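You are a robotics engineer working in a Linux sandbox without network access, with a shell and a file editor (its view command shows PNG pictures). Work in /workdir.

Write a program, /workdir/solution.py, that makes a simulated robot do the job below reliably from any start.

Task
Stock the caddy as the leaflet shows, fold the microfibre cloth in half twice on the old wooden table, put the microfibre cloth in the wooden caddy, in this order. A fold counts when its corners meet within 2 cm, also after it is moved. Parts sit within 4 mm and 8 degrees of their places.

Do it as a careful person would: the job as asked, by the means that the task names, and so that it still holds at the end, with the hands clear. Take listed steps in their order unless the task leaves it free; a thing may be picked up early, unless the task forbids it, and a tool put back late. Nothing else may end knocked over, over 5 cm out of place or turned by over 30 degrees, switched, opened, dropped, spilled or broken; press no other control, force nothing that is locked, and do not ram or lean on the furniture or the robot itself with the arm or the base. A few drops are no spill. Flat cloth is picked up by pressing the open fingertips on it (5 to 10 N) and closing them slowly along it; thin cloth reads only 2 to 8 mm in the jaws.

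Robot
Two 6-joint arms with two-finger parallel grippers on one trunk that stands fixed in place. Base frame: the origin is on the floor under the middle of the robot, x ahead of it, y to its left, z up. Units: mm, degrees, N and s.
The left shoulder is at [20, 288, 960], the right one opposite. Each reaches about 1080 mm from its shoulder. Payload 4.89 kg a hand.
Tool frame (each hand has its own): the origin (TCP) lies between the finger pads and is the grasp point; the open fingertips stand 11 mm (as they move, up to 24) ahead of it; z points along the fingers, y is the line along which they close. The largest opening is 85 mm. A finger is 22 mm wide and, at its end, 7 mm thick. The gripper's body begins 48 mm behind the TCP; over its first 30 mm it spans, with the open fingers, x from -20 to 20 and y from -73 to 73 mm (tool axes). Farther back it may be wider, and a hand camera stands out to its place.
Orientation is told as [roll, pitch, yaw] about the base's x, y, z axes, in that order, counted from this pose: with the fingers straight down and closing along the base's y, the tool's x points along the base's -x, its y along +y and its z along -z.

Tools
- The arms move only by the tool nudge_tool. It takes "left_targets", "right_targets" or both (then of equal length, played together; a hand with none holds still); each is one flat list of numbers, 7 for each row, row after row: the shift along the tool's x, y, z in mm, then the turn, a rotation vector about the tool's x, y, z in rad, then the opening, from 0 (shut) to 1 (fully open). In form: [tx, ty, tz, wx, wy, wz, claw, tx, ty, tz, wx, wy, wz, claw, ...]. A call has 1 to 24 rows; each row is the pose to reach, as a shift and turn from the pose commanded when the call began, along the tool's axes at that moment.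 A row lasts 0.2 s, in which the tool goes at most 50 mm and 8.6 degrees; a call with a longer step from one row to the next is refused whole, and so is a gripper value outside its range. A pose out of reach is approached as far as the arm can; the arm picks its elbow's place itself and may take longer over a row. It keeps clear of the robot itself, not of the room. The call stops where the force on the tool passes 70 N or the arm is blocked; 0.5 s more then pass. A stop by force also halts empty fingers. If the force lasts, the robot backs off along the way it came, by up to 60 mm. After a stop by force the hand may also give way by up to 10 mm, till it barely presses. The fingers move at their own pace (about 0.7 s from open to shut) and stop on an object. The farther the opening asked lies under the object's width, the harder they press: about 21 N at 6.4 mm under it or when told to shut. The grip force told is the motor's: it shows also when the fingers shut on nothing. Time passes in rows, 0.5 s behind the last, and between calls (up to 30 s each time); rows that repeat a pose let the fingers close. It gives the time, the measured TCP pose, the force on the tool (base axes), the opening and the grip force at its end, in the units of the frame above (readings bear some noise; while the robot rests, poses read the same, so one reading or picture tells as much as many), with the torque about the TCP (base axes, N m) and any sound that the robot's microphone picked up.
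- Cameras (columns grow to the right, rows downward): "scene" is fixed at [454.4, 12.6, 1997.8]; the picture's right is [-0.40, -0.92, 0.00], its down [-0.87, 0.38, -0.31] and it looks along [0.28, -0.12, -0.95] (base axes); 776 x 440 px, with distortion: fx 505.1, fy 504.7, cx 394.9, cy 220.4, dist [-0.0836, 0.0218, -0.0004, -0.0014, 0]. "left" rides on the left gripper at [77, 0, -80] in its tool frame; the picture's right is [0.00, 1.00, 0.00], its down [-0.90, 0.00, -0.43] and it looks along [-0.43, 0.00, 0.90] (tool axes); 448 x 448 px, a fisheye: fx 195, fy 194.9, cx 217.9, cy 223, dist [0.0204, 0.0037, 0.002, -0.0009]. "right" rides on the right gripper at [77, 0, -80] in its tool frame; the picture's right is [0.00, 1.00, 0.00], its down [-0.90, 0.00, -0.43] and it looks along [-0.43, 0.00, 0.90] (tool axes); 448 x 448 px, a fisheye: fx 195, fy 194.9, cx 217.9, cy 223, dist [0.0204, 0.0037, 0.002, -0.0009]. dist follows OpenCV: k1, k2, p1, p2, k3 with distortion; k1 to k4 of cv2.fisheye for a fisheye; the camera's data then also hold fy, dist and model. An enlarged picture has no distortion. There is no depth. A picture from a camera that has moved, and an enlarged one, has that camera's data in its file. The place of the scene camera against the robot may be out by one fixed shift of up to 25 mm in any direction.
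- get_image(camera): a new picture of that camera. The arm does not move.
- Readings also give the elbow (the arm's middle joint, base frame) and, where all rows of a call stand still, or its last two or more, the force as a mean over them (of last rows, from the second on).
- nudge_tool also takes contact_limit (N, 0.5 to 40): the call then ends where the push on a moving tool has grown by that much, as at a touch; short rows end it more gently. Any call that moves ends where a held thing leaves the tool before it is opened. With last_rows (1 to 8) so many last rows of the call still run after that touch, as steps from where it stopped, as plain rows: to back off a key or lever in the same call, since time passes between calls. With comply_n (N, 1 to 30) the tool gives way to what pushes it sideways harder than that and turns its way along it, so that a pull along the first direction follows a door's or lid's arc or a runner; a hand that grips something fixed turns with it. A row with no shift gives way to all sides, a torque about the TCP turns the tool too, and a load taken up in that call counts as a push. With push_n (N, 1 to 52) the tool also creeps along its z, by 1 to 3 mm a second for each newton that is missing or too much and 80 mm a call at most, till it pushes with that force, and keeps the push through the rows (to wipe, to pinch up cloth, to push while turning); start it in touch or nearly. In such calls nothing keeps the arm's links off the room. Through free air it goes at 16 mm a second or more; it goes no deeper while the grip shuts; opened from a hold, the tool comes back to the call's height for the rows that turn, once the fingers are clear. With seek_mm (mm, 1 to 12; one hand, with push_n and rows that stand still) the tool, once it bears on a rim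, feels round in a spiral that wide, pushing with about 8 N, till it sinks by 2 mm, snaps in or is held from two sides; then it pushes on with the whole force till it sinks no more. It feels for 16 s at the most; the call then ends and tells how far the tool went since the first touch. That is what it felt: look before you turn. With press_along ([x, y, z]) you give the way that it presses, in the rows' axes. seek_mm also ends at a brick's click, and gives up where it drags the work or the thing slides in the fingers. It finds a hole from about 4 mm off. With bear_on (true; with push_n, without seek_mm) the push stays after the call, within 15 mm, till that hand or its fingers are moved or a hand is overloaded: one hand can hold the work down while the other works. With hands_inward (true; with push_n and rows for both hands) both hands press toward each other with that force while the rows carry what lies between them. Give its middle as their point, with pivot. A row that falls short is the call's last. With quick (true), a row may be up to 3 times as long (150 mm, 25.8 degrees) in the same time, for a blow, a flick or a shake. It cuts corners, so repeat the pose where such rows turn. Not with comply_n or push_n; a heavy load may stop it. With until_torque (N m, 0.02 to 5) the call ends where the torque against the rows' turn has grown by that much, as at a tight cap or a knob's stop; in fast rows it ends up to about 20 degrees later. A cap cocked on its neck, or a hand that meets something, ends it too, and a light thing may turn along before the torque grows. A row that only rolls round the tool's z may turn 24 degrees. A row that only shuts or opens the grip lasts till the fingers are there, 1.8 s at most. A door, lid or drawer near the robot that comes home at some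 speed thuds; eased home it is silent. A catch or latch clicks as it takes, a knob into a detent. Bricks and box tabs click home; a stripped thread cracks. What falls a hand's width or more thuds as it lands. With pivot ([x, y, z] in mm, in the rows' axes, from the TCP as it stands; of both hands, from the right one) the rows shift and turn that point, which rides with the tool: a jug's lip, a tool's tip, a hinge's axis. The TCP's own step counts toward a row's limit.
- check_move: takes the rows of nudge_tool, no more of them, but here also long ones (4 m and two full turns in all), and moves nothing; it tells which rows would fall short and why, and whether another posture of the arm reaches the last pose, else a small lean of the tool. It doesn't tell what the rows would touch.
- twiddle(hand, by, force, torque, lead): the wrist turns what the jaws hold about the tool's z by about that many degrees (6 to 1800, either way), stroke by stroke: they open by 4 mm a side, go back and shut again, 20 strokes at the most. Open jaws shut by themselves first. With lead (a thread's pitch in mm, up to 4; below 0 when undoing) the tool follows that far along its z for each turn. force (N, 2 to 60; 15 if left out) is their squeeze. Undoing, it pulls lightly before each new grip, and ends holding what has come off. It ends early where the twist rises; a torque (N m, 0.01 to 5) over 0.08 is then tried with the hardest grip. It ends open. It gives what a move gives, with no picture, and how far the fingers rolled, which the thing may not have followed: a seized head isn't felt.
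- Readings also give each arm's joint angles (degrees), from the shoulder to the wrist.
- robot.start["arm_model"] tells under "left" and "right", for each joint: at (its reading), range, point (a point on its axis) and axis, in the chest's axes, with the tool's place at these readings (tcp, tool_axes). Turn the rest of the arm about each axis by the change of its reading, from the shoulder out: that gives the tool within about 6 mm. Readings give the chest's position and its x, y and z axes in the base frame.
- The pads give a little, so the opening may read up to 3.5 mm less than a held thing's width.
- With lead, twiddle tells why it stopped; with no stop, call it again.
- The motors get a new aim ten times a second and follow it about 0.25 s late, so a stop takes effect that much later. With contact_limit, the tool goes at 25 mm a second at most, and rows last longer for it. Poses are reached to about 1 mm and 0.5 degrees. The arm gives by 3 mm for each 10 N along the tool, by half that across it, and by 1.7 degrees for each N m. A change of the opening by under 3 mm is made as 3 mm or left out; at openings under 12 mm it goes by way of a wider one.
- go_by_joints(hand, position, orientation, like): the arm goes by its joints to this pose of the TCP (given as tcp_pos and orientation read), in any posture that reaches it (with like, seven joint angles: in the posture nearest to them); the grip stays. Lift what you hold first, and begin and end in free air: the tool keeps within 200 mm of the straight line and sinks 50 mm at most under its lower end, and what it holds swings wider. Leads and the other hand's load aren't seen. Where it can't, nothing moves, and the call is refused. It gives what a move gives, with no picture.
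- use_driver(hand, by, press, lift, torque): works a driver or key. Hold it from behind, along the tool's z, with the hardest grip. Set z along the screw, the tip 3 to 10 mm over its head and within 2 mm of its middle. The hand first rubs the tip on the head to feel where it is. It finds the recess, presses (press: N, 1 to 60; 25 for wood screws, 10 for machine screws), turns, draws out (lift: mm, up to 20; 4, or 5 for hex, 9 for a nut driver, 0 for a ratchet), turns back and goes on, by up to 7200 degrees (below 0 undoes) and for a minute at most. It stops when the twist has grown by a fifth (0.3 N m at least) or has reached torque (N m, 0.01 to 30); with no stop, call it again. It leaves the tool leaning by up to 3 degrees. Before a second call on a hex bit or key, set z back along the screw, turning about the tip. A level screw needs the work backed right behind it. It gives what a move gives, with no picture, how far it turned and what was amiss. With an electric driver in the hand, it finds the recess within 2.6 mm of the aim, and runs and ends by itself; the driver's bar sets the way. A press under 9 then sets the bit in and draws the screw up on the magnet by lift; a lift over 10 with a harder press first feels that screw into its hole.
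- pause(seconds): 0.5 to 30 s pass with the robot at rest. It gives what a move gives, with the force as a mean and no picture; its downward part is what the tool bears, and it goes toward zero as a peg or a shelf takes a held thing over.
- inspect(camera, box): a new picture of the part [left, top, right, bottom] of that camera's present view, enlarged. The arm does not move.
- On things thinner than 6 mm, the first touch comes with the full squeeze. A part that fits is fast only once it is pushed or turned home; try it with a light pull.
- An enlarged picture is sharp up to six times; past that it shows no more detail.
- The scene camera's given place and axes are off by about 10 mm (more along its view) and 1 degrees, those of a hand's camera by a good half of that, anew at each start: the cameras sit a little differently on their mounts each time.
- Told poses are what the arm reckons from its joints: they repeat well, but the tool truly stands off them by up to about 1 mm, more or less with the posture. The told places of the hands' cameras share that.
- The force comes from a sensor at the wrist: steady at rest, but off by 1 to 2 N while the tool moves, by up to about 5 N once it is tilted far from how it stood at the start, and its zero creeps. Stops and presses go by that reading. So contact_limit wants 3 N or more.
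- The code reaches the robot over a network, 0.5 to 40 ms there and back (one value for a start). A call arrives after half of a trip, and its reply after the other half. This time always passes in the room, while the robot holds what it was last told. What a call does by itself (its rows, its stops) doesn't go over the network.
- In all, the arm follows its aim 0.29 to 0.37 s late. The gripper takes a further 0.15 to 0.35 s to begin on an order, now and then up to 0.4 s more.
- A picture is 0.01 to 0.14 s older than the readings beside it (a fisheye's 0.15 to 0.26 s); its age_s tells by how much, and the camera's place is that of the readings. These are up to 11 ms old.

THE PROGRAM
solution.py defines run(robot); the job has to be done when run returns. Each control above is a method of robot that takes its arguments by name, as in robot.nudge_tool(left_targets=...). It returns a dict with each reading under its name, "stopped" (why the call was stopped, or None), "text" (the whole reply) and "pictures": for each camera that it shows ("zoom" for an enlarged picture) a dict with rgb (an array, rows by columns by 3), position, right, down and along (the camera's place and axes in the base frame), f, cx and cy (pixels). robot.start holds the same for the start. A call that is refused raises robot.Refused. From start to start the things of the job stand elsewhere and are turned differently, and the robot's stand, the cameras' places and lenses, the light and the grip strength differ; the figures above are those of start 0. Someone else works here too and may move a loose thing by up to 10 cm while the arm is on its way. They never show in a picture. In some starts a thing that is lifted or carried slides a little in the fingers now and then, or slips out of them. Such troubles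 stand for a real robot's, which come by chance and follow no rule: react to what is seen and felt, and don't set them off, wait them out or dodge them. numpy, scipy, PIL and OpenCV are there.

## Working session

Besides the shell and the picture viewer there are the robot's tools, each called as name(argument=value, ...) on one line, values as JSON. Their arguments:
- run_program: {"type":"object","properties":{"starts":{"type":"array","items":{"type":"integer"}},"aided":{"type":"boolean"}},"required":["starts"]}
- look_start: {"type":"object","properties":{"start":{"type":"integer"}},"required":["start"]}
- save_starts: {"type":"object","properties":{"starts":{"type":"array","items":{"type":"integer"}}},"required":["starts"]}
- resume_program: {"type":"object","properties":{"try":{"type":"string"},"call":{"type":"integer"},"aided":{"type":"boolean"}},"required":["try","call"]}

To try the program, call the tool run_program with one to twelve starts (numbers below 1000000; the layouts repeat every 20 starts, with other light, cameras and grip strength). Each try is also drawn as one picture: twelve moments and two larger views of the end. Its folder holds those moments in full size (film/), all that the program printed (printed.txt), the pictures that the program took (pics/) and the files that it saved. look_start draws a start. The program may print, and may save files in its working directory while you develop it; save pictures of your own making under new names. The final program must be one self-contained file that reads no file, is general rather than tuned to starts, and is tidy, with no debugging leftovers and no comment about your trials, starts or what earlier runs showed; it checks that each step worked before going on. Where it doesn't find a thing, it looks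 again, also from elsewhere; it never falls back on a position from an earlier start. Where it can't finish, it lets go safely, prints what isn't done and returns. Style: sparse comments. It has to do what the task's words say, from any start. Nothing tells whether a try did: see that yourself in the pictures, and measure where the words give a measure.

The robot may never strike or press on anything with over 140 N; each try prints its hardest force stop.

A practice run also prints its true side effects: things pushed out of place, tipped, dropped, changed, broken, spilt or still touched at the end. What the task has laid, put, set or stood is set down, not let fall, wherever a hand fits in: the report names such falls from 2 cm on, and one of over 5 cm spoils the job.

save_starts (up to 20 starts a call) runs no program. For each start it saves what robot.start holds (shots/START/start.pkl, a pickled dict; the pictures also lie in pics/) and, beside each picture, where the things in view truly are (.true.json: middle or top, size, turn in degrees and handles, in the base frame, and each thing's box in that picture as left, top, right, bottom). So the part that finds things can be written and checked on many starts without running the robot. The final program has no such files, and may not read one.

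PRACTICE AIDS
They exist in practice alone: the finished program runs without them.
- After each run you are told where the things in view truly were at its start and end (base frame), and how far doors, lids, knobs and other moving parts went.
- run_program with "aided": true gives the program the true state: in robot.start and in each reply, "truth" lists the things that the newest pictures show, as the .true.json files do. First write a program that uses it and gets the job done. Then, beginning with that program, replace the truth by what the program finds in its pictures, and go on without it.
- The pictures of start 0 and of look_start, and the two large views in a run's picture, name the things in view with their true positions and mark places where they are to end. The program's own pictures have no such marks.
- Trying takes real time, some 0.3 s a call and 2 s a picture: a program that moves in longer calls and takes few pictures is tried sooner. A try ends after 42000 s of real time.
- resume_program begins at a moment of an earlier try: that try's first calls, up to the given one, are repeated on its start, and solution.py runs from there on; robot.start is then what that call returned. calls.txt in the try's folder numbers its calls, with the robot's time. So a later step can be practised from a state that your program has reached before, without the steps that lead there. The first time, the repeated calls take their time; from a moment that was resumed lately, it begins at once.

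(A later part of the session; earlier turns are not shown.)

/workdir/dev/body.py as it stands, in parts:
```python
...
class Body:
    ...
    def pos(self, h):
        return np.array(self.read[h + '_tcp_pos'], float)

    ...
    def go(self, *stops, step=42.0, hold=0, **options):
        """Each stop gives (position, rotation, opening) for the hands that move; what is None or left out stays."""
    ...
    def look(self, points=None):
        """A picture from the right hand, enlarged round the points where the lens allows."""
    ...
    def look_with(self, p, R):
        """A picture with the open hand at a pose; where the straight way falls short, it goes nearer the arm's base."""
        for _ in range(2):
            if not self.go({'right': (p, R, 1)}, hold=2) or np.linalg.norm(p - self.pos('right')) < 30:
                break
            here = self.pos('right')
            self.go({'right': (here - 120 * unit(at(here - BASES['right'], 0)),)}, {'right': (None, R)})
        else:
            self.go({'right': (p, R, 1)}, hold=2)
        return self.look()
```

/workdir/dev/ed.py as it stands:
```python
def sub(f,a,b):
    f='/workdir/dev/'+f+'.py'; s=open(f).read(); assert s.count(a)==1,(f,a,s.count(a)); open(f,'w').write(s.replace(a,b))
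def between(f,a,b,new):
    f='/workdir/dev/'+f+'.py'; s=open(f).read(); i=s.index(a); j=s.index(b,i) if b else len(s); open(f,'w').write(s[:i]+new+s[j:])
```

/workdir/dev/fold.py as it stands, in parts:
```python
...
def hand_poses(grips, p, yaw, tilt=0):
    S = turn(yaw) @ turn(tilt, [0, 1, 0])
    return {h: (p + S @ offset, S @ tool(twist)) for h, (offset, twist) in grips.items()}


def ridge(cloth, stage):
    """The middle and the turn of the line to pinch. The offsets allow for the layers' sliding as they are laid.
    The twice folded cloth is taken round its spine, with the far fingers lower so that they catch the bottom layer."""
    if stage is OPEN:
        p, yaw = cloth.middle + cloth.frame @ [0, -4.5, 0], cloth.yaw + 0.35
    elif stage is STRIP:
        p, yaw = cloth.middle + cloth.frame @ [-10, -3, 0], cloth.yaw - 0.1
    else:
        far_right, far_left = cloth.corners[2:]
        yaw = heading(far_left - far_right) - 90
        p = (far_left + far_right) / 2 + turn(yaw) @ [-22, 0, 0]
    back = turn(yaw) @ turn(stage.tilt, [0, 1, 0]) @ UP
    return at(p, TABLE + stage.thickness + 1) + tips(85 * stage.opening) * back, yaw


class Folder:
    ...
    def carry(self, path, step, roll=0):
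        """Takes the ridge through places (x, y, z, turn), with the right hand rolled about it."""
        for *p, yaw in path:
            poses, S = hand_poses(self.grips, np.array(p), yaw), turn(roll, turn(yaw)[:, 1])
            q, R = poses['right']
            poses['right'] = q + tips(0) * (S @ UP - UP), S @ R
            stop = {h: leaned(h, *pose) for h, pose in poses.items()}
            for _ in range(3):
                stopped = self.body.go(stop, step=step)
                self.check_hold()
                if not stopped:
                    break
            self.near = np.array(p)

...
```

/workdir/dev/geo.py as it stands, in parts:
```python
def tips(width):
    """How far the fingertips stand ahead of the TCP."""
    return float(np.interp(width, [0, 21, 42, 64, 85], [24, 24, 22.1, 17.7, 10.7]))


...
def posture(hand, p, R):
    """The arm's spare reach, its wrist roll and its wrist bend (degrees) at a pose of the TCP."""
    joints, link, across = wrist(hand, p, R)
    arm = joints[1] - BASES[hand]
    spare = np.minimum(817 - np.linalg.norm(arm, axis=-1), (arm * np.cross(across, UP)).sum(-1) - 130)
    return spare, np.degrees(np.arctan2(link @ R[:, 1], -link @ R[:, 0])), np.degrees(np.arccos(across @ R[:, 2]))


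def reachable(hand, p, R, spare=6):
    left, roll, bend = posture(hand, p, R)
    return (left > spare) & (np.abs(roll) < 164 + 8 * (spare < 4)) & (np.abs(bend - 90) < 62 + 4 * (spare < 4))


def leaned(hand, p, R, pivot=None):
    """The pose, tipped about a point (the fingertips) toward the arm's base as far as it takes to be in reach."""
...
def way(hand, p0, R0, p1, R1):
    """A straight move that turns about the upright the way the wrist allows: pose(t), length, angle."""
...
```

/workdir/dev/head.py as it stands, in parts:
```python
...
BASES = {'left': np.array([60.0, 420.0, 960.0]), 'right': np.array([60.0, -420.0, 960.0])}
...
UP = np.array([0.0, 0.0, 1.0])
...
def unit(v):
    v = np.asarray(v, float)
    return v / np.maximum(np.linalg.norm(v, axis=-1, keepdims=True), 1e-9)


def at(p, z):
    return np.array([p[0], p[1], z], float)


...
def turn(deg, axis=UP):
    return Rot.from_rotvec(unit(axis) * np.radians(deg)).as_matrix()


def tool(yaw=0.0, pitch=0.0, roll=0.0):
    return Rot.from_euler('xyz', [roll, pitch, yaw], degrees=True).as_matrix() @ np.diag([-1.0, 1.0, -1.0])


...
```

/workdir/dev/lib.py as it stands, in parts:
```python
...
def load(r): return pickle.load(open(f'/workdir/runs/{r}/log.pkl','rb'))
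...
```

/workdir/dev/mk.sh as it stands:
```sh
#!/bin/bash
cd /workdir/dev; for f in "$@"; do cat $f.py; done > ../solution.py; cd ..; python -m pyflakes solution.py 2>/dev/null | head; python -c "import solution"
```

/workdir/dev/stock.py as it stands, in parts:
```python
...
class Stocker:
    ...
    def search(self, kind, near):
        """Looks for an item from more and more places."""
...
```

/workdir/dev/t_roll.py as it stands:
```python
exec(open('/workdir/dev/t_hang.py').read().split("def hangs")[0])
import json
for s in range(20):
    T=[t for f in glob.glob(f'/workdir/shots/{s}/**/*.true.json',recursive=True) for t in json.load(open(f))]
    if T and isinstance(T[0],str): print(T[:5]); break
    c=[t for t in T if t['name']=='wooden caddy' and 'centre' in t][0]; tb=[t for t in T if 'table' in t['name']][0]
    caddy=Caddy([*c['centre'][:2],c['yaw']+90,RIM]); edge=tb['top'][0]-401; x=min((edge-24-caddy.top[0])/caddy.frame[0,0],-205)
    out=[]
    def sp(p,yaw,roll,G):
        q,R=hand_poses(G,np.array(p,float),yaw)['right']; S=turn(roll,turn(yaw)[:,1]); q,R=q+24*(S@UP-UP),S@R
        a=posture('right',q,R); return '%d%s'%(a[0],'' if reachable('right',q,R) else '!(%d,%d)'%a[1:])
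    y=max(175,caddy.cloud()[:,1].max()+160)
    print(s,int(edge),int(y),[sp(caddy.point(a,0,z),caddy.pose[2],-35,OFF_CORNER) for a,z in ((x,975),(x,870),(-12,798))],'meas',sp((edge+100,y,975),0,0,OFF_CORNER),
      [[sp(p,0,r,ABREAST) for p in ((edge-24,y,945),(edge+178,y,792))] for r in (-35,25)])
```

```bash
cd /workdir && sed -i "s/for t in json.load(open(f))\]/for t in json.load(open(f))['things']]/" dev/t_roll.py && python dev/t_roll.py
```

```text
0 489 175 ['74', '74', '311'] meas 120 [['312', '215'], ['135', '18']]
1 489 218 ['172', '172', '341'] meas 90 [['274', '182'], ['106', '-7!(-61,77)']]
2 439 175 ['-12!(-90,89)', '-12!(-90,89)', '191'] meas 152 [['332', '248'], ['168', '58']]
3 439 175 ['36', '36', '250'] meas 152 [['332', '248'], ['168', '58']]
4 439 175 ['50', '50', '290'] meas 152 [['332', '248'], ['168', '58']]
5 439 175 ['59', '59', '276'] meas 152 [['332', '248'], ['168', '58']]
6 489 175 ['60', '60', '301'] meas 120 [['312', '215'], ['135', '18']]
7 539 175 ['144', '144', '339'] meas 86 [['289', '180'], ['101', '-22!(-65,79)']]
8 489 220 ['174', '174', '336'] meas 89 [['272', '180'], ['104', '-9!(-61,77)']]
9 439 175 ['48', '48', '227'] meas 152 [['332', '248'], ['168', '58']]
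10 439 175 ['78', '78', '250'] meas 152 [['332', '248'], ['168', '58']]
11 439 175 ['68', '68', '239'] meas 152 [['332', '248'], ['168', '58']]
12 439 175 ['57', '57', '247'] meas 152 [['332', '248'], ['168', '58']]
13 439 175 ['69', '69', '260'] meas 152 [['332', '248'], ['168', '58']]
14 539 175 ['111', '111', '310'] meas 86 [['289', '180'], ['101', '-22!(-65,79)']]
15 439 175 ['99', '99', '268'] meas 152 [['332', '248'], ['168', '58']]
16 439 175 ['72', '72', '259'] meas 152 [['332', '248'], ['168', '58']]
17 489 175 ['128', '128', '312'] meas 120 [['312', '215'], ['135', '18']]
18 489 175 ['90', '90', '326'] meas 120 [['312', '215'], ['135', '18']]
19 539 175 ['175', '175', '310'] meas 86 [['289', '180'], ['101', '-22!(-65,79)']]
```

```bash
cd /workdir && cat dev/e12.py dev/opt.py dev/rep.py && cat > /tmp/ed2.py <<'E'
exec(open('/workdir/dev/ed.py').read())
sub('fold','''            poses, S = hand_poses(self.grips, np.array(p), yaw), turn(roll, turn(yaw)[:, 1])
            q, R = poses['right']
            poses['right'] = q + tips(0) * (S @ UP - UP), S @ R
''','''            poses = hand_poses(self.grips, np.array(p), yaw)
            poses['right'] = rolled(*poses['right'], roll)
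''')
sub('fold','''def ridge(cloth, stage):
''','''def rolled(p, R, angle):
    """The right hand's pose, turned about the ridge in its fingertips as far as it stays in reach."""
    for share in np.linspace(1, 0, 11):
        S = turn(share * angle, -R[:, 0])
        if reachable('right', p + tips(0) * (S @ UP - UP), S @ R):
            break
    return p + tips(0) * (S @ UP - UP), S @ R


def ridge(cloth, stage):
''')
sub('body','''        for _ in range(2):
            if not self.go({'right': (p, R, 1)}, hold=2) or np.linalg.norm(p - self.pos('right')) < 30:
                break
            here = self.pos('right')
            self.go({'right': (here - 120 * unit(at(here - BASES['right'], 0)),)}, {'right': (None, R)})
        else:
            self.go({'right': (p, R, 1)}, hold=2)
        return self.look()
''','''        if self.go({'right': (p, R, 1)}, hold=2) and np.linalg.norm(p - self.pos('right')) > 30:
            here = self.pos('right')
            nearer = at(here + 150 * unit(at(BASES['right'] - here, 0)), max(here[2], 980))
            self.go({'right': (nearer,)})
            self.go({'right': (None, R)}, {'right': (p, R, 1)}, hold=2)
        return self.look()
''')
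E
python /tmp/ed2.py; python - <<'E'
import json,glob
for n in range(236,253):
    for f in glob.glob(f'/workdir/runs/040_start374/pics/{n}_*.json'):
        d=json.load(open(f)); print(n,d['position'],d['along'],d['right'])
E
```

```text
TUNE={}
_run=run; _B=Bench
class Bench(_B):
    def __init__(s,b): super().__init__(b); BENCH.append(s)
BENCH=[]
if not STOCK: Stocker.stock=lambda s,k:None; Stocker.check=lambda s:None
def run(robot):
    t0=time.process_time()
    try: _run(Spy(robot)); print(corners())
    except Exception: say(traceback.format_exc()); print(traceback.format_exc()[-300:])
    say('cpu',time.process_time()-t0)
    dump(fix=BENCH[0].body.fix,pose=BENCH[0].caddy.pose,tune=TUNE)
STOCK=True
import sys,glob,re
for d in sorted(glob.glob(f'/workdir/runs/{sys.argv[1]}_start*'),key=lambda d:int(d.split('start')[1])):
    try: L=open(d+'/notes.txt').read().split('\n')
    except Exception: print(d,'no notes'); continue
    print('##',d.split('_')[-1],L[-2][:30])
    last=None
    for i,l in enumerate(L):
        if re.search('RETRY|STOP|again|seek|drag|heard|reach|Error',l) or ('TRUTH' in l and ('caddy' in l or not re.search(r'\] [0-3]$',l))): print('  ',l[:130])
        elif ' held ' in l:
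            v=[abs(float(x)) for x in re.findall(r'-?\d+\.\d*',l)[:7]]
            if v[0]<0.4 or max(v[1:4])>3.5 or max(v[4:7])>2.5: print('  ',l[:130])
        elif ' locate ' in l and ' 2 10 ' in l:
            if float(l.split(' 2 10 ')[1].split()[0])<0.4: print('  ',l[:110])
        elif 'in place' in l and float(l.split()[-1])<0.85: print('  ',l)
        elif ' pinch ' in l: print('    pinch',re.findall(r'\((\d+\.\d)',l))
        elif '  true ' in l:
            if l!=last and int(l.split('max')[1])<400: print('  ',l.strip()[5:], '|', re.sub(r' +',' ',L[i-2].split(']')[1])[:7])
            last=l
236 [782.6, -53.5, 970.9] [0.2885, -0.4914, -0.8218] [-0.8663, -0.4996, -0.0054]
243 [792.5, -42.3, 1056.9] [0.0288, -0.3674, -0.9296] [-0.9919, -0.1256, 0.0189]
245 [792.4, -44.5, 1057.4] [0.0234, -0.3602, -0.9326] [-0.993, -0.1165, 0.0201]
247 [790.8, -45.7, 1058.5] [0.024, -0.3517, -0.9358] [-0.9942, -0.1066, 0.0144]
249 [790.2, -46.0, 1059.7] [0.0212, -0.3426, -0.9393] [-0.995, -0.0991, 0.0136]
251 [789.7, -50.0, 1060.1] [0.014, -0.3352, -0.942] [-0.9963, -0.0837, 0.015]
```

```bash
cd /workdir && cat > /tmp/t.py <<'E'
exec(open('/workdir/dev/t_hang.py').read().split("def hangs")[0])
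import json
d=json.load(open('/workdir/runs/040_start374/pics/243_right.json'))
a,r,dn=(np.array(d[k]) for k in ('along','right','down')); R0=np.c_[-.43*a-.903*dn,r,.903*a-.43*dn]; R0=Rot.from_matrix(R0).as_matrix(); p0=np.array(d['position'])-R0@[77,0,-80]
target=np.array([731,117,750.]); R=tool(); p,R=leaned('right',target+415*UP-R@[77,0,-80],R,target)
def show(*S):
    for A,B in zip(S,S[1:]):
        pose=way('right',*A,*B)[0]; print([tuple(int(v) for v in posture('right',*pose(t))) for t in np.linspace(0,1,7)])
print(p0,p); show((p0,R0),(p,R))
n=at(p0+150*unit(at(BASES['right']-p0,0)),max(p0[2],980)); print(); show((p0,R0),(n,R0),(n,R),(p,R))
E
python /tmp/t.py; dev/mk.sh head geo see items scene body bench stock fold main spy opt e12
```

```text
[791.2 -48.6 946.1] [ 760.    82.5 1090.8]
[(-1, -59, 132), (-47, -47, 118), (-66, -36, 105), (-59, -24, 94), (-34, -9, 87), (-1, 7, 84), (24, 26, 88)]

[(-1, -59, 132), (21, -59, 132), (44, -59, 132), (66, -59, 132), (88, -59, 132), (110, -59, 132), (132, -59, 132)]
[(132, -59, 132), (100, -49, 119), (95, -40, 107), (114, -30, 96), (152, -17, 88), (200, -2, 84), (247, 14, 86)]
[(247, 14, 86), (211, 16, 86), (175, 19, 87), (138, 21, 87), (100, 23, 87), (62, 24, 88), (24, 26, 88)]
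```

run_program(starts=[380,381,382,383,384,385,386,387,388,389,394,399], aided=true)

```text
start 380: the program ran to its end; ended at 485 s after 220 calls; force stops 0; side effects: none; picture: runs/043_start380/film.png
truly, at the start (base frame, mm): wooden caddy middle [730.0, -178.0, 765.0], turned -90.0 degrees; orange screw jar middle [574.0, -337.0, 780.0], turned 13.0 degrees; green grease tub middle [591.0, -418.0, 776.0], turned -176.0 degrees; blue cleaner can middle [662.0, -322.0, 806.0], turned -71.0 degrees; yellow oil bottle middle [955.0, -360.0, 801.0], turned -166.0 degrees; small black torch middle [817.0, -436.0, 809.0], turned 41.0 degrees; red round brush middle [727.0, -393.0, 803.0], turned -77.0 degrees; microfibre cloth middle [700.0, 125.0, 753.0], its own corners [[553.0, 310.0, 754.0], [519.0, -11.0, 753.0], [839.0, -53.0, 754.0], [874.0, 269.0, 753.0]], 100% lying open; old wooden table top [890.0, 150.0, 750.0], turned -90.0 degrees; wooden caddy top [676.0, -178.0, 756.0], turned -90.0 degrees
truly, at the end (base frame, mm): wooden caddy middle [730.0, -178.0, 765.0], turned -90.0 degrees; orange screw jar middle [849.0, -237.0, 786.0], turned 13.0 degrees; green grease tub middle [852.0, -121.0, 782.0], turned -176.0 degrees; blue cleaner can middle [805.0, -179.0, 812.0], turned -78.0 degrees; yellow oil bottle middle [798.0, -254.0, 807.0], turned -173.0 degrees; small black torch middle [867.0, -178.0, 815.0], turned 41.0 degrees; red round brush middle [799.0, -102.0, 809.0], turned -150.0 degrees; microfibre cloth middle [675.0, -173.0, 768.0], its own corners [[589.0, -255.0, 764.0], [598.0, -259.0, 775.0], [610.0, -257.0, 759.0], [601.0, -248.0, 763.0]], 27% lying open; old wooden table top [890.0, 150.0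, 750.0], turned -90.0 degrees; wooden caddy top [676.0, -178.0, 756.0], turned -90.0 degrees; vice jaw middle [490.0, 630.0, 820.0], slid to 0.0 (shut 0.0, open 80.0); vice screw bar middle [415.0, 630.0, 796.0], turned to 0.0 degrees (shut 0.0, open 200.0)
truly, parts that move: vice jaw slides from 0 (shut) to 80 (open) mm: 0 at the start, 0 to 0 on the way, 0 at the end; vice screw bar turns from 0 (shut) to 200 (open) degrees: 0 at the start, 0 to 0 on the way, 0 at the end
Done: the caddy is stocked, and the cloth lies in it, folded twice.
610,-257,759 601,-248,763 589,-255,764 598,-259,775 max21

start 381: the program ran to its end; ended at 443 s after 206 calls; force stops 0; side effects: none; picture: runs/043_start381/film.png
truly, at the start (base frame, mm): wooden caddy middle [698.0, -45.0, 765.0], turned -90.0 degrees; orange screw jar middle [534.0, -260.0, 780.0], turned -48.0 degrees; green grease tub middle [734.0, -195.0, 776.0], turned 138.0 degrees; blue cleaner can middle [920.0, -193.0, 806.0], turned 117.0 degrees; yellow oil bottle middle [842.0, -247.0, 801.0], turned -49.0 degrees; small black torch middle [916.0, -115.0, 809.0], turned 91.0 degrees; red round brush middle [605.0, -225.0, 803.0], turned -70.0 degrees; microfibre cloth middle [760.0, 253.0, 753.0], its own corners [[575.0, 400.0, 754.0], [613.0, 79.0, 753.0], [934.0, 111.0, 754.0], [896.0, 432.0, 753.0]], 100% lying open; old wooden table top [890.0, 300.0, 750.0], turned -90.0 degrees; wooden caddy top [643.0, -45.0, 756.0], turned -90.0 degrees
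truly, at the end (base frame, mm): wooden caddy middle [698.0, -45.0, 765.0], turned -90.0 degrees; orange screw jar middle [818.0, -103.0, 786.0], turned -49.0 degrees; green grease tub middle [820.0, 12.0, 782.0], turned 139.0 degrees; blue cleaner can middle [775.0, -46.0, 812.0], turned 132.0 degrees; yellow oil bottle middle [766.0, -121.0, 807.0], turned -85.0 degrees; small black torch middle [835.0, -44.0, 815.0], turned 84.0 degrees; red round brush middle [768.0, 31.0, 809.0], turned -138.0 degrees; microfibre cloth middle [646.0, -40.0, 768.0], its own corners [[557.0, -116.0, 767.0], [568.0, -119.0, 776.0], [571.0, -118.0, 759.0], [566.0, -113.0, 764.0]], 27% lying open; old wooden table top [890.0, 300.0, 750.0], turned -90.0 degrees; wooden caddy top [643.0, -45.0, 756.0], turned -90.0 degrees; vice jaw middle [490.0, 780.0, 820.0], slid to 0.0 (shut 0.0, open 80.0); vice screw bar middle [415.0, 780.0, 796.0], turned to 0.0 degrees (shut 0.0, open 200.0)
truly, parts that move: vice jaw slides from 0 (shut) to 80 (open) mm: 0 at the start, 0 to 0 on the way, 0 at the end; vice screw bar turns from 0 (shut) to 200 (open) degrees: 0 at the start, 0 to 0 on the way, 0 at the end
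Done: the caddy is stocked, and the cloth lies in it, folded twice.
571,-118,759 566,-113,764 557,-116,767 568,-119,776 max14

start 382: the program ran to its end; ended at 456 s after 213 calls; force stops 0; side effects: none; picture: runs/043_start382/film.png
truly, at the start (base frame, mm): wooden caddy middle [631.0, -246.0, 765.0], turned -91.0 degrees; orange screw jar middle [488.0, -463.0, 780.0], turned 3.0 degrees; green grease tub middle [612.0, -403.0, 776.0], turned -89.0 degrees; blue cleaner can middle [855.0, -442.0, 806.0], turned 109.0 degrees; yellow oil bottle middle [487.0, -387.0, 801.0], turned 18.0 degrees; small black torch middle [702.0, -410.0, 809.0], turned 39.0 degrees; red round brush middle [553.0, -384.0, 803.0], turned -89.0 degrees; microfibre cloth middle [661.0, 97.0, 753.0], its own corners [[479.0, 249.0, 754.0], [510.0, -73.0, 753.0], [832.0, -49.0, 754.0], [801.0, 273.0, 753.0]], 100% lying open; old wooden table top [840.0, 100.0, 750.0], turned -90.0 degrees; wooden caddy top [576.0, -245.0, 756.0], turned -91.0 degrees
truly, at the end (base frame, mm): wooden caddy middle [630.0, -246.0, 765.0], turned -91.0 degrees; orange screw jar middle [749.0, -306.0, 786.0], turned -4.0 degrees; green grease tub middle [753.0, -191.0, 782.0], turned -90.0 degrees; blue cleaner can middle [706.0, -247.0, 812.0], turned 109.0 degrees; yellow oil bottle middle [696.0, -323.0, 807.0], turned -88.0 degrees; small black torch middle [767.0, -248.0, 815.0], turned 39.0 degrees; red round brush middle [700.0, -172.0, 809.0], turned -179.0 degrees; microfibre cloth middle [575.0, -239.0, 768.0], its own corners [[488.0, -314.0, 768.0], [499.0, -317.0, 777.0], [497.0, -317.0, 759.0], [496.0, -314.0, 764.0]], 26% lying open; old wooden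 table top [840.0, 100.0, 750.0], turned -90.0 degrees; wooden caddy top [575.0, -245.0, 756.0], turned -91.0 degrees; vice jaw middle [440.0, 580.0, 820.0], slid to 0.0 (shut 0.0, open 80.0); vice screw bar middle [365.0, 580.0, 796.0], turned to 0.0 degrees (shut 0.0, open 200.0); leaflet middle [1005.0, -156.0, 883.0], turned -101.0 degrees
truly, parts that move: vice jaw slides from 0 (shut) to 80 (open) mm: 0 at the start, 0 to 0 on the way, 0 at the end; vice screw bar turns from 0 (shut) to 200 (open) degrees: 0 at the start, 0 to 0 on the way, 0 at the end
Done: the caddy is stocked, and the cloth lies in it, folded twice.
497,-317,759 496,-314,764 488,-314,768 499,-317,777 max11

start 383: the program ran to its end; ended at 467 s after 216 calls; force stops 0; side effects: none; picture: runs/043_start383/film.png
truly, at the start (base frame, mm): wooden caddy middle [668.0, -184.0, 765.0], turned -92.0 degrees; orange screw jar middle [842.0, -378.0, 780.0], turned -126.0 degrees; green grease tub middle [531.0, -407.0, 776.0], turned -71.0 degrees; blue cleaner can middle [654.0, -363.0, 806.0], turned -85.0 degrees; yellow oil bottle middle [725.0, -339.0, 801.0], turned 103.0 degrees; small black torch middle [462.0, -405.0, 809.0], turned -10.0 degrees; red round brush middle [686.0, -415.0, 803.0], turned -128.0 degrees; microfibre cloth middle [697.0, 112.0, 753.0], its own corners [[503.0, 248.0, 754.0], [561.0, -70.0, 753.0], [879.0, -19.0, 754.0], [822.0, 299.0, 753.0]], 100% lying open; old wooden table top [840.0, 150.0, 750.0], turned -90.0 degrees; wooden caddy top [614.0, -182.0, 756.0], turned -92.0 degrees
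truly, at the end (base frame, mm): wooden caddy middle [668.0, -184.0, 765.0], turned -92.0 degrees; orange screw jar middle [787.0, -247.0, 786.0], turned -126.0 degrees; green grease tub middle [791.0, -132.0, 782.0], turned -72.0 degrees; blue cleaner can middle [744.0, -188.0, 812.0], turned -86.0 degrees; yellow oil bottle middle [733.0, -264.0, 807.0], turned 20.0 degrees; small black torch middle [805.0, -189.0, 815.0], turned -16.0 degrees; red round brush middle [740.0, -111.0, 809.0], turned 149.0 degrees; microfibre cloth middle [613.0, -173.0, 768.0], its own corners [[526.0, -248.0, 769.0], [536.0, -253.0, 777.0], [535.0, -253.0, 759.0], [532.0, -246.0, 764.0]], 27% lying open; old wooden table top [840.0, 150.0, 750.0], turned -90.0 degrees; wooden caddy top [613.0, -182.0, 756.0], turned -92.0 degrees; vice jaw middle [440.0, 630.0, 820.0], slid to 0.0 (shut 0.0, open 80.0); vice screw bar middle [365.0, 630.0, 796.0], turned to 0.0 degrees (shut 0.0, open 200.0); leaflet middle [1000.0, -1.0, 883.0], turned -100.0 degrees; tumbler middle [750.0, 500.0, 796.0], turned -90.0 degrees
truly, parts that move: vice jaw slides from 0 (shut) to 80 (open) mm: 0 at the start, 0 to 0 on the way, 0 at the end; vice screw bar turns from 0 (shut) to 200 (open) degrees: 0 at the start, 0 to 0 on the way, 0 at the end
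Done: the caddy is stocked, and the cloth lies in it, folded twice.
535,-253,759 532,-246,764 526,-248,769 536,-253,777 max11

start 384: the program ran to its end; ended at 516 s after 238 calls; force stops 0; side effects: none; picture: runs/043_start384/film.png
truly, at the start (base frame, mm): wooden caddy middle [690.0, -135.0, 765.0], turned -87.0 degrees; orange screw jar middle [495.0, -327.0, 780.0], turned 145.0 degrees; green grease tub middle [587.0, -296.0, 776.0], turned -70.0 degrees; blue cleaner can middle [974.0, -211.0, 806.0], turned -67.0 degrees; yellow oil bottle middle [783.0, -374.0, 801.0], turned -39.0 degrees; small black torch middle [867.0, -293.0, 809.0], turned 1.0 degrees; red round brush middle [705.0, -288.0, 803.0], turned -92.0 degrees; microfibre cloth middle [668.0, 205.0, 753.0], its own corners [[465.0, 327.0, 754.0], [546.0, 14.0, 753.0], [860.0, 87.0, 754.0], [779.0, 401.0, 753.0]], 100% lying open; old wooden table top [840.0, 200.0, 750.0], turned -90.0 degrees; wooden caddy top [636.0, -138.0, 756.0], turned -87.0 degrees
truly, at the end (base frame, mm): wooden caddy middle [690.0, -135.0, 765.0], turned -87.0 degrees; orange screw jar middle [813.0, -188.0, 786.0], turned 146.0 degrees; green grease tub middle [809.0, -72.0, 782.0], turned -70.0 degrees; blue cleaner can middle [766.0, -132.0, 812.0], turned -60.0 degrees; yellow oil bottle middle [762.0, -208.0, 807.0], turned -77.0 degrees; small black torch middle [827.0, -128.0, 815.0], turned 4.0 degrees; red round brush middle [754.0, -56.0, 809.0], turned -167.0 degrees; microfibre cloth middle [636.0, -136.0, 768.0], its own corners [[553.0, -221.0, 767.0], [566.0, -216.0, 776.0], [566.0, -217.0, 759.0], [564.0, -220.0, 764.0]], 27% lying open; old wooden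 table top [840.0, 200.0, 750.0], turned -90.0 degrees; wooden caddy top [636.0, -138.0, 756.0], turned -87.0 degrees; vice jaw middle [440.0, 680.0, 820.0], slid to 0.0 (shut 0.0, open 80.0); vice screw bar middle [365.0, 680.0, 796.0], turned to 0.0 degrees (shut 0.0, open 200.0); tumbler middle [750.0, 550.0, 796.0], turned -90.0 degrees
truly, parts that move: vice jaw slides from 0 (shut) to 80 (open) mm: 0 at the start, 0 to 0 on the way, 0 at the end; vice screw bar turns from 0 (shut) to 200 (open) degrees: 0 at the start, 0 to 0 on the way, 0 at the end
Done: the caddy is stocked, and the cloth lies in it, folded twice.
566,-217,759 564,-220,764 553,-221,767 566,-216,776 max13

start 385: the program ran to its end; ended at 454 s after 210 calls; force stops 0; side effects: none; picture: runs/043_start385/film.png
truly, at the start (base frame, mm): wooden caddy middle [678.0, -143.0, 765.0], turned -90.0 degrees; orange screw jar middle [522.0, -328.0, 780.0], turned 2.0 degrees; green grease tub middle [644.0, -310.0, 776.0], turned -93.0 degrees; blue cleaner can middle [912.0, -333.0, 806.0], turned 153.0 degrees; yellow oil bottle middle [834.0, -379.0, 801.0], turned -28.0 degrees; small black torch middle [756.0, -325.0, 809.0], turned -168.0 degrees; red round brush middle [729.0, -375.0, 803.0], turned -81.0 degrees; microfibre cloth middle [680.0, 223.0, 753.0], its own corners [[509.0, 386.0, 754.0], [518.0, 63.0, 753.0], [841.0, 66.0, 754.0], [832.0, 389.0, 753.0]], 100% lying open; old wooden table top [840.0, 200.0, 750.0], turned -90.0 degrees; wooden caddy top [624.0, -143.0, 756.0], turned -90.0 degrees
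truly, at the end (base frame, mm): wooden caddy middle [678.0, -143.0, 765.0], turned -90.0 degrees; orange screw jar middle [798.0, -201.0, 786.0], turned 2.0 degrees; green grease tub middle [800.0, -85.0, 782.0], turned -93.0 degrees; blue cleaner can middle [754.0, -143.0, 812.0], turned 146.0 degrees; yellow oil bottle middle [748.0, -218.0, 807.0], turned 2.0 degrees; small black torch middle [816.0, -143.0, 815.0], turned -168.0 degrees; red round brush middle [747.0, -66.0, 809.0], turned -164.0 degrees; microfibre cloth middle [622.0, -138.0, 768.0], its own corners [[539.0, -219.0, 767.0], [547.0, -223.0, 776.0], [553.0, -222.0, 759.0], [543.0, -210.0, 763.0]], 27% lying open; old wooden table top [840.0, 200.0, 750.0], turned -90.0 degrees; wooden caddy top [624.0, -143.0, 756.0], turned -90.0 degrees; vice jaw middle [440.0, 680.0, 820.0], slid to 0.0 (shut 0.0, open 80.0); vice screw bar middle [365.0, 680.0, 796.0], turned to 0.0 degrees (shut 0.0, open 200.0); tumbler middle [750.0, 550.0, 796.0], turned -90.0 degrees
truly, parts that move: vice jaw slides from 0 (shut) to 80 (open) mm: 0 at the start, 0 to 0 on the way, 0 at the end; vice screw bar turns from 0 (shut) to 200 (open) degrees: 0 at the start, 0 to 0 on the way, 0 at the end
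Done: the caddy is stocked, and the cloth lies in it, folded twice.
553,-222,759 543,-210,763 539,-219,767 547,-223,776 max15

start 386: the program ran to its end; ended at 445 s after 214 calls; force stops 0; side effects: none; picture: runs/043_start386/film.png
truly, at the start (base frame, mm): wooden caddy middle [722.0, -184.0, 765.0], turned -87.0 degrees; orange screw jar middle [534.0, -348.0, 780.0], turned 60.0 degrees; green grease tub middle [743.0, -342.0, 776.0], turned -72.0 degrees; blue cleaner can middle [561.0, -428.0, 806.0], turned -101.0 degrees; yellow oil bottle middle [938.0, -328.0, 801.0], turned 58.0 degrees; small black torch middle [796.0, -416.0, 809.0], turned -5.0 degrees; red round brush middle [677.0, -394.0, 803.0], turned -95.0 degrees; microfibre cloth middle [721.0, 116.0, 753.0], its own corners [[570.0, 298.0, 754.0], [543.0, -24.0, 753.0], [863.0, -59.0, 754.0], [892.0, 263.0, 753.0]], 100% lying open; old wooden table top [890.0, 150.0, 750.0], turned -90.0 degrees; wooden caddy top [668.0, -186.0, 756.0], turned -87.0 degrees
truly, at the end (base frame, mm): wooden caddy middle [722.0, -184.0, 765.0], turned -87.0 degrees; orange screw jar middle [845.0, -235.0, 786.0], turned 60.0 degrees; green grease tub middle [842.0, -119.0, 782.0], turned -72.0 degrees; blue cleaner can middle [798.0, -180.0, 812.0], turned -101.0 degrees; yellow oil bottle middle [795.0, -257.0, 807.0], turned 103.0 degrees; small black torch middle [859.0, -176.0, 815.0], turned -5.0 degrees; red round brush middle [788.0, -105.0, 809.0], turned -168.0 degrees; microfibre cloth middle [671.0, -181.0, 768.0], its own corners [[588.0, -264.0, 768.0], [598.0, -267.0, 777.0], [604.0, -267.0, 759.0], [595.0, -257.0, 763.0]], 27% lying open; old wooden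 table top [890.0, 150.0, 750.0], turned -90.0 degrees; wooden caddy top [668.0, -186.0, 756.0], turned -87.0 degrees; vice jaw middle [490.0, 630.0, 820.0], slid to 0.0 (shut 0.0, open 80.0); vice screw bar middle [415.0, 630.0, 796.0], turned to 0.0 degrees (shut 0.0, open 200.0); leaflet middle [1054.0, -38.0, 883.0], turned -92.0 degrees
truly, parts that move: vice jaw slides from 0 (shut) to 80 (open) mm: 0 at the start, 0 to 0 on the way, 0 at the end; vice screw bar turns from 0 (shut) to 200 (open) degrees: 0 at the start, 0 to 0 on the way, 0 at the end
Done: the caddy is stocked, and the cloth lies in it, folded twice.
604,-267,759 595,-257,763 588,-264,768 598,-267,777 max16

start 387: the program ran to its end; ended at 450 s after 213 calls; force stops 0; side effects: none; picture: runs/043_start387/film.png
truly, at the start (base frame, mm): wooden caddy middle [748.0, -131.0, 765.0], turned -89.0 degrees; orange screw jar middle [688.0, -296.0, 780.0], turned 10.0 degrees; green grease tub middle [828.0, -351.0, 776.0], turned 2.0 degrees; blue cleaner can middle [762.0, -304.0, 806.0], turned -98.0 degrees; yellow oil bottle middle [910.0, -368.0, 801.0], turned -10.0 degrees; small black torch middle [855.0, -276.0, 809.0], turned -133.0 degrees; red round brush middle [769.0, -367.0, 803.0], turned -93.0 degrees; microfibre cloth middle [753.0, 187.0, 753.0], its own corners [[569.0, 336.0, 754.0], [604.0, 15.0, 753.0], [926.0, 43.0, 754.0], [891.0, 365.0, 753.0]], 100% lying open; old wooden table top [940.0, 200.0, 750.0], turned -90.0 degrees; wooden caddy top [694.0, -132.0, 756.0], turned -89.0 degrees
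truly, at the end (base frame, mm): wooden caddy middle [748.0, -130.0, 765.0], turned -89.0 degrees; orange screw jar middle [869.0, -185.0, 786.0], turned 26.0 degrees; green grease tub middle [869.0, -68.0, 782.0], turned 25.0 degrees; blue cleaner can middle [825.0, -128.0, 812.0], turned -83.0 degrees; yellow oil bottle middle [818.0, -205.0, 807.0], turned -18.0 degrees; small black torch middle [886.0, -127.0, 815.0], turned -117.0 degrees; red round brush middle [815.0, -52.0, 809.0], turned -161.0 degrees; microfibre cloth middle [696.0, -129.0, 768.0], its own corners [[618.0, -215.0, 768.0], [628.0, -215.0, 777.0], [620.0, -208.0, 759.0], [627.0, -210.0, 764.0]], 26% lying open; old wooden table top [940.0, 200.0, 750.0], turned -90.0 degrees; wooden caddy top [694.0, -132.0, 756.0], turned -89.0 degrees; vice jaw middle [540.0, 680.0, 820.0], slid to 0.0 (shut 0.0, open 80.0); vice screw bar middle [465.0, 680.0, 796.0], turned to 0.0 degrees (shut 0.0, open 200.0); leaflet middle [1087.0, -85.0, 883.0], turned -97.0 degrees
truly, parts that move: vice jaw slides from 0 (shut) to 80 (open) mm: 0 at the start, 0 to 0 on the way, 0 at the end; vice screw bar turns from 0 (shut) to 200 (open) degrees: 0 at the start, 0 to 0 on the way, 0 at the end
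Done: the caddy is stocked, and the cloth lies in it, folded twice.
620,-208,759 627,-210,764 618,-215,768 628,-215,777 max10

start 388: the program ran to its end; ended at 434 s after 207 calls; force stops 0; side effects: none; picture: runs/043_start388/film.png
truly, at the start (base frame, mm): wooden caddy middle [687.0, -43.0, 765.0], turned -90.0 degrees; orange screw jar middle [584.0, -208.0, 780.0], turned 5.0 degrees; green grease tub middle [775.0, -261.0, 776.0], turned -66.0 degrees; blue cleaner can middle [899.0, -132.0, 806.0], turned -12.0 degrees; yellow oil bottle middle [995.0, -226.0, 801.0], turned -85.0 degrees; small black torch middle [900.0, -206.0, 809.0], turned -12.0 degrees; red round brush middle [700.0, -234.0, 803.0], turned -113.0 degrees; microfibre cloth middle [721.0, 296.0, 753.0], its own corners [[572.0, 480.0, 754.0], [540.0, 158.0, 753.0], [860.0, 119.0, 754.0], [893.0, 441.0, 753.0]], 100% lying open; old wooden table top [890.0, 300.0, 750.0], turned -90.0 degrees; wooden caddy top [633.0, -42.0, 756.0], turned -90.0 degrees
truly, at the end (base frame, mm): wooden caddy middle [687.0, -43.0, 765.0], turned -90.0 degrees; orange screw jar middle [807.0, -102.0, 786.0], turned 5.0 degrees; green grease tub middle [810.0, 13.0, 782.0], turned -65.0 degrees; blue cleaner can middle [764.0, -43.0, 812.0], turned -12.0 degrees; yellow oil bottle middle [755.0, -120.0, 807.0], turned -123.0 degrees; small black torch middle [825.0, -43.0, 815.0], turned -12.0 degrees; red round brush middle [756.0, 33.0, 809.0], turned 179.0 degrees; microfibre cloth middle [634.0, -40.0, 768.0], its own corners [[547.0, -118.0, 767.0], [555.0, -117.0, 776.0], [561.0, -118.0, 759.0], [554.0, -114.0, 763.0]], 27% lying open; old wooden table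 top [890.0, 300.0, 750.0], turned -90.0 degrees; wooden caddy top [633.0, -43.0, 756.0], turned -90.0 degrees; vice jaw middle [490.0, 780.0, 820.0], slid to 0.0 (shut 0.0, open 80.0); vice screw bar middle [415.0, 780.0, 796.0], turned to 0.0 degrees (shut 0.0, open 200.0)
truly, parts that move: vice jaw slides from 0 (shut) to 80 (open) mm: 0 at the start, 0 to 0 on the way, 0 at the end; vice screw bar turns from 0 (shut) to 200 (open) degrees: 0 at the start, 0 to 0 on the way, 0 at the end
Done: the caddy is stocked, and the cloth lies in it, folded twice.
561,-118,759 554,-114,763 547,-118,767 555,-117,776 max14

start 389: the program ran to its end; ended at 448 s after 211 calls; force stops 0; side effects: none; picture: runs/043_start389/film.png
truly, at the start (base frame, mm): wooden caddy middle [632.0, -157.0, 765.0], turned -90.0 degrees; orange screw jar middle [569.0, -312.0, 780.0], turned -98.0 degrees; green grease tub middle [712.0, -386.0, 776.0], turned 70.0 degrees; blue cleaner can middle [868.0, -179.0, 806.0], turned 130.0 degrees; yellow oil bottle middle [847.0, -265.0, 801.0], turned -93.0 degrees; small black torch middle [488.0, -312.0, 809.0], turned 94.0 degrees; red round brush middle [657.0, -316.0, 803.0], turned -118.0 degrees; microfibre cloth middle [659.0, 183.0, 753.0], its own corners [[518.0, 373.0, 754.0], [473.0, 52.0, 753.0], [792.0, 1.0, 754.0], [837.0, 322.0, 753.0]], 100% lying open; old wooden table top [840.0, 200.0, 750.0], turned -90.0 degrees; wooden caddy top [578.0, -157.0, 756.0], turned -90.0 degrees
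truly, at the end (base frame, mm): wooden caddy middle [632.0, -157.0, 765.0], turned -90.0 degrees; orange screw jar middle [753.0, -216.0, 786.0], turned -99.0 degrees; green grease tub middle [754.0, -100.0, 782.0], turned 69.0 degrees; blue cleaner can middle [709.0, -157.0, 812.0], turned 131.0 degrees; yellow oil bottle middle [702.0, -234.0, 807.0], turned -131.0 degrees; small black torch middle [771.0, -158.0, 815.0], turned 95.0 degrees; red round brush middle [702.0, -82.0, 809.0], turned 160.0 degrees; microfibre cloth middle [583.0, -154.0, 768.0], its own corners [[500.0, -239.0, 766.0], [512.0, -239.0, 776.0], [518.0, -233.0, 759.0], [512.0, -237.0, 763.0]], 26% lying open; old wooden table top [840.0, 200.0, 750.0], turned -90.0 degrees; wooden caddy top [578.0, -157.0, 756.0], turned -90.0 degrees; vice jaw middle [440.0, 680.0, 820.0], slid to 0.0 (shut 0.0, open 80.0); vice screw bar middle [365.0, 680.0, 796.0], turned to 0.0 degrees (shut 0.0, open 200.0); tumbler middle [750.0, 550.0, 796.0], turned -90.0 degrees
truly, parts that move: vice jaw slides from 0 (shut) to 80 (open) mm: 0 at the start, 0 to 0 on the way, 0 at the end; vice screw bar turns from 0 (shut) to 200 (open) degrees: 0 at the start, 0 to 0 on the way, 0 at the end
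Done: the caddy is stocked, and the cloth lies in it, folded twice.
518,-233,759 512,-237,763 500,-239,766 512,-239,776 max18

start 394: the program ran to its end; ended at 456 s after 206 calls; force stops 0; side effects: none; picture: runs/043_start394/film.png
truly, at the start (base frame, mm): wooden caddy middle [731.0, -183.0, 765.0], turned -88.0 degrees; orange screw jar middle [677.0, -357.0, 780.0], turned 96.0 degrees; green grease tub middle [589.0, -339.0, 776.0], turned -100.0 degrees; blue cleaner can middle [585.0, -440.0, 806.0], turned -61.0 degrees; yellow oil bottle middle [835.0, -401.0, 801.0], turned -178.0 degrees; small black torch middle [1026.0, -309.0, 809.0], turned 103.0 degrees; red round brush middle [744.0, -370.0, 803.0], turned -79.0 degrees; microfibre cloth middle [796.0, 116.0, 753.0], its own corners [[600.0, 249.0, 754.0], [663.0, -68.0, 753.0], [981.0, -12.0, 754.0], [918.0, 305.0, 753.0]], 100% lying open; old wooden table top [940.0, 150.0, 750.0], turned -90.0 degrees; wooden caddy top [677.0, -185.0, 756.0], turned -88.0 degrees
truly, at the end (base frame, mm): wooden caddy middle [731.0, -183.0, 765.0], turned -88.0 degrees; orange screw jar middle [853.0, -235.0, 786.0], turned 96.0 degrees; green grease tub middle [850.0, -119.0, 782.0], turned -100.0 degrees; blue cleaner can middle [806.0, -180.0, 812.0], turned -68.0 degrees; yellow oil bottle middle [803.0, -256.0, 807.0], turned -178.0 degrees; small black torch middle [869.0, -177.0, 815.0], turned 179.0 degrees; red round brush middle [796.0, -104.0, 809.0], turned 139.0 degrees; microfibre cloth middle [675.0, -180.0, 768.0], its own corners [[593.0, -260.0, 768.0], [602.0, -262.0, 777.0], [605.0, -265.0, 759.0], [600.0, -259.0, 764.0]], 27% lying open; old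 wooden table top [940.0, 150.0, 750.0], turned -90.0 degrees; wooden caddy top [677.0, -185.0, 756.0], turned -88.0 degrees; vice jaw middle [540.0, 630.0, 820.0], slid to 0.0 (shut 0.0, open 80.0); vice screw bar middle [465.0, 630.0, 796.0], turned to 0.0 degrees (shut 0.0, open 200.0)
truly, parts that move: vice jaw slides from 0 (shut) to 80 (open) mm: 0 at the start, 0 to 0 on the way, 0 at the end; vice screw bar turns from 0 (shut) to 200 (open) degrees: 0 at the start, 0 to 0 on the way, 0 at the end
Done: the caddy is stocked, and the cloth lies in it, folded twice.
605,-265,759 600,-259,764 593,-260,768 602,-262,777 max13

start 399: the program ran to its end; ended at 479 s after 224 calls; force stops 0; side effects: none; picture: runs/043_start399/film.png
truly, at the start (base frame, mm): wooden caddy middle [762.0, -96.0, 765.0], turned -91.0 degrees; orange screw jar middle [629.0, -278.0, 780.0], turned -50.0 degrees; green grease tub middle [830.0, -306.0, 776.0], turned -79.0 degrees; blue cleaner can middle [987.0, -277.0, 806.0], turned 95.0 degrees; yellow oil bottle middle [896.0, -319.0, 801.0], turned -89.0 degrees; small black torch middle [913.0, -247.0, 809.0], turned -14.0 degrees; red round brush middle [756.0, -322.0, 803.0], turned -90.0 degrees; microfibre cloth middle [772.0, 272.0, 753.0], its own corners [[642.0, 469.0, 754.0], [579.0, 152.0, 753.0], [895.0, 83.0, 754.0], [958.0, 400.0, 753.0]], 100% lying open; old wooden table top [940.0, 250.0, 750.0], turned -90.0 degrees; wooden caddy top [707.0, -95.0, 756.0], turned -91.0 degrees
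truly, at the end (base frame, mm): wooden caddy middle [762.0, -96.0, 765.0], turned -91.0 degrees; orange screw jar middle [881.0, -157.0, 786.0], turned -65.0 degrees; green grease tub middle [885.0, -42.0, 782.0], turned -46.0 degrees; blue cleaner can middle [838.0, -99.0, 812.0], turned 94.0 degrees; yellow oil bottle middle [829.0, -175.0, 807.0], turned -173.0 degrees; small black torch middle [900.0, -99.0, 815.0], turned -22.0 degrees; red round brush middle [832.0, -21.0, 809.0], turned -158.0 degrees; microfibre cloth middle [710.0, -94.0, 768.0], its own corners [[620.0, -171.0, 766.0], [630.0, -169.0, 776.0], [637.0, -170.0, 759.0], [632.0, -170.0, 764.0]], 26% lying open; old wooden table top [940.0, 250.0, 750.0], turned -90.0 degrees; wooden caddy top [707.0, -95.0, 756.0], turned -91.0 degrees; vice jaw middle [540.0, 730.0, 820.0], slid to 0.0 (shut 0.0, open 80.0); vice screw bar middle [465.0, 730.0, 796.0], turned to 0.0 degrees (shut 0.0, open 200.0); leaflet middle [1104.0, 36.0, 883.0], turned -76.0 degrees
truly, parts that move: vice jaw slides from 0 (shut) to 80 (open) mm: 0 at the start, 0 to 0 on the way, 0 at the end; vice screw bar turns from 0 (shut) to 200 (open) degrees: 0 at the start, 0 to 0 on the way, 0 at the end
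Done: the caddy is stocked, and the cloth lies in it, folded twice.
637,-170,759 632,-170,764 620,-171,766 630,-169,776 max17
```

```bash
cd /workdir; cat > dev/rep2.py <<'E'
import sys,glob,re
for d in sorted(glob.glob(f'/workdir/runs/{sys.argv[1]}_start*'),key=lambda d:int(d.split('start')[1])):
    L=open(d+'/notes.txt').read().split('\n'); print('##',d.split('_')[-1]); last=None
    for i,l in enumerate(L):
        if re.search('RETRY|STOP|heard|reach|Error',l): print('  ',l[:130])
        elif re.search(' (ends|laid) ',l): print('     ',re.sub(r'L4 \[.*?\] ','',l[10:]))
        elif ' pinch ' in l and last and int(last.split('max')[1])<100: print('      pinch',re.findall(r'\((\d+\.\d)',l))
        elif '  true ' in l:
            if l!=last and int(l.split('max')[1])<100:
                c=[list(map(int,q.split(','))) for q in l.split()[1:5]]; print('      LIES',' '.join('%d,%d'%(q[0]-c[3][0],q[1]-c[3][1]) for q in c[:3]),l.split()[-1])
            last=l
E
python dev/rep2.py 043
```

```text
## start380
      ends [33. 36.] -4 | 28,9,-19 22,9,-16 4,6,-18
      laid -35.00 | 8,2,-17 1,9,-12 -8,3,-10
      LIES 9,1 2,9 -8,3 max17
      pinch ['12.0', '12.8']
      ends [34.  31.5] -4 | 39,0,-7 27,8,-9 8,6,-17
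      laid -7.50 | 12,1,-16 3,10,-12 -9,3,-11
      LIES 12,2 3,11 -9,4 max21
## start381
      ends [40.5 31.5] -4 | 36,-6,-12 30,-2,-13 10,2,-15
      laid 25.00 | 2,0,-18 -4,6,-14 -10,3,-9
      LIES 2,0 -4,6 -10,3 max12
      pinch ['14.9', '13.5']
      ends [36. 32.] -4 | 40,0,-14 21,5,-15 13,4,-18
      laid 0.00 | 5,1,-17 0,7,-12 -9,3,-9
      LIES 3,1 -2,6 -11,3 max14
## start382
      ends [41. 36.] -4 | 43,0,-19 36,-1,-16 21,9,-15
      laid 5.00 | -3,2,-18 -6,5,-13 -10,2,-8
      LIES -4,2 -6,5 -10,2 max10
      pinch ['11.5', '12.1']
      ends [35.  29.5] -4 | 43,-1,-19 28,1,-15 22,7,-18
      laid 0.00 | -2,0,-18 -3,2,-13 -11,2,-9
      LIES -2,0 -3,3 -11,3 max11
## start383
      ends [36. 31.] -4 | 35,-1,-17 30,4,-17 5,6,-17
      laid 5.00 | 4,-2,-18 -3,7,-13 -9,5,-9
      LIES 4,-2 -3,7 -9,4 max14
      pinch ['12.7', '14.1']
      ends [38.  31.5] -4 | 38,-3,-15 21,5,-13 10,6,-18
      laid 0.00 | 0,0,-18 -3,7,-13 -10,5,-8
      LIES -1,0 -4,7 -10,5 max11
## start384
    18    54 RETRY screw jar it is not where it was
    38   103    STOP stopped in row 11 (right hand): the held thing left the tool; the commanded pose is now the measured one [756.7,
    38   103 RETRY screw jar it slipped from the fingers
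      ends [42. 37.] -4 | 30,1,-19 23,-4,-17 12,-3,-18
      laid 5.00 | -2,1,-17 -5,-1,-12 -10,-5,-7
      LIES -2,2 -5,-1 -10,-5 max11
      pinch ['12.7', '12.3']
      ends [39. 32.] -4 | 44,-2,-19 32,-5,-16 11,-3,-20
      laid 0.00 | 0,-1,-17 -2,-4,-12 -12,-6,-9
      LIES 0,-1 -2,-4 -13,-5 max13
## start385
      ends [37.5 44. ] -4 | 29,4,-20 24,8,-18 11,2,-16
      laid -35.00 | 7,-1,-17 -3,11,-13 -8,2,-9
      LIES 8,-2 -2,11 -8,3 max16
   186   420    STOP stopped in row 13 (left hand): the held thing left the tool; the commanded pose is now the measured one [617.5, 
   187   421    STOP stopped in row 1 (right hand): the held thing left the tool; the commanded pose is now the measured one [618.4, 
      pinch ['12.5', '12.0']
      ends [31.5 26.5] -4 | 35,-3,-11 23,8,-13 12,4,-16
      laid 0.00 | 5,0,-17 -5,13,-13 -9,4,-9
      LIES 6,1 -4,13 -8,4 max15
## start386
      ends [35.5 31.5] -4 | 35,0,-16 28,6,-17 10,5,-18
      laid 0.00 | 6,-2,-17 -3,9,-13 -9,4,-8
      LIES 6,-3 -3,9 -8,4 max15
      pinch ['14.1', '12.1']
      ends [35. 32.] -4 | 41,0,-12 19,9,-14 8,5,-15
      laid -5.00 | 8,1,-17 -1,10,-13 -7,4,-8
      LIES 6,0 -3,10 -10,3 max16
## start387
      ends [36.5 36.5] -4 | 27,5,-18 21,5,-15 14,4,-17
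      laid -20.00 | 1,1,-18 -3,5,-13 -9,1,-9
      LIES 2,1 -2,6 -8,2 max10
      pinch ['14.0', '10.8']
      ends [36.  37.5] -4 | 52,7,-20 22,3,-11 12,3,-15
      laid -27.50 | -5,7,-18 1,5,-13 -7,0,-9
      LIES -8,7 -1,5 -10,0 max10
## start388
      ends [39.5 35.5] -4 | 44,-1,-15 37,1,-16 12,-2,-16
      laid 0.00 | 5,-3,-18 -3,2,-14 -9,-2,-9
      LIES 6,-3 -3,2 -8,-2 max14
      pinch ['12.2', '12.2']
      ends [37. 32.] -4 | 37,-1,-13 24,1,-13 13,0,-16
      laid 0.00 | 6,-1,-17 0,3,-13 -8,-1,-9
      LIES 6,-1 -1,3 -8,-1 max14
## start389
      ends [41.  40.5] -4 | 29,5,-20 22,-1,-17 10,-3,-17
      laid -17.50 | 2,4,-18 -2,1,-13 -9,-3,-9
      LIES 2,3 -2,1 -10,-3 max13
      pinch ['14.7', '12.0']
      ends [38.5 41.5] -4 | 24,8,-17 18,4,-16 11,1,-18
      laid -35.00 | 9,4,-17 2,1,-13 -9,-1,-10
      LIES 6,6 0,2 -12,0 max18
## start394
      ends [38.5 34. ] -4 | 31,-1,-15 25,3,-16 11,3,-15
      laid 2.50 | 4,-3,-18 -4,6,-13 -9,2,-9
      LIES 4,-3 -4,6 -9,2 max13
      pinch ['11.5', '12.2']
      ends [38.5 31.5] -4 | 40,-4,-14 27,3,-14 10,3,-16
      laid 0.00 | 3,-4,-18 -1,3,-13 -9,1,-9
      LIES 3,-3 -2,3 -9,2 max13
## start399
   154   344 RETRY the cloth lay out of reach
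      ends [38. 38.] -4 | 33,5,-18 26,0,-15 7,-3,-15
      laid -20.00 | 3,2,-18 -2,1,-13 -8,-4,-9
      LIES 3,2 -2,1 -8,-4 max12
      pinch ['13.6', '13.6']
      ends [36.  34.5] -4 | 29,2,-13 21,0,-11 9,-1,-15
      laid -12.50 | 8,-1,-17 3,-1,-12 -9,-2,-10
      LIES 7,-1 2,-1 -10,-2 max17
```

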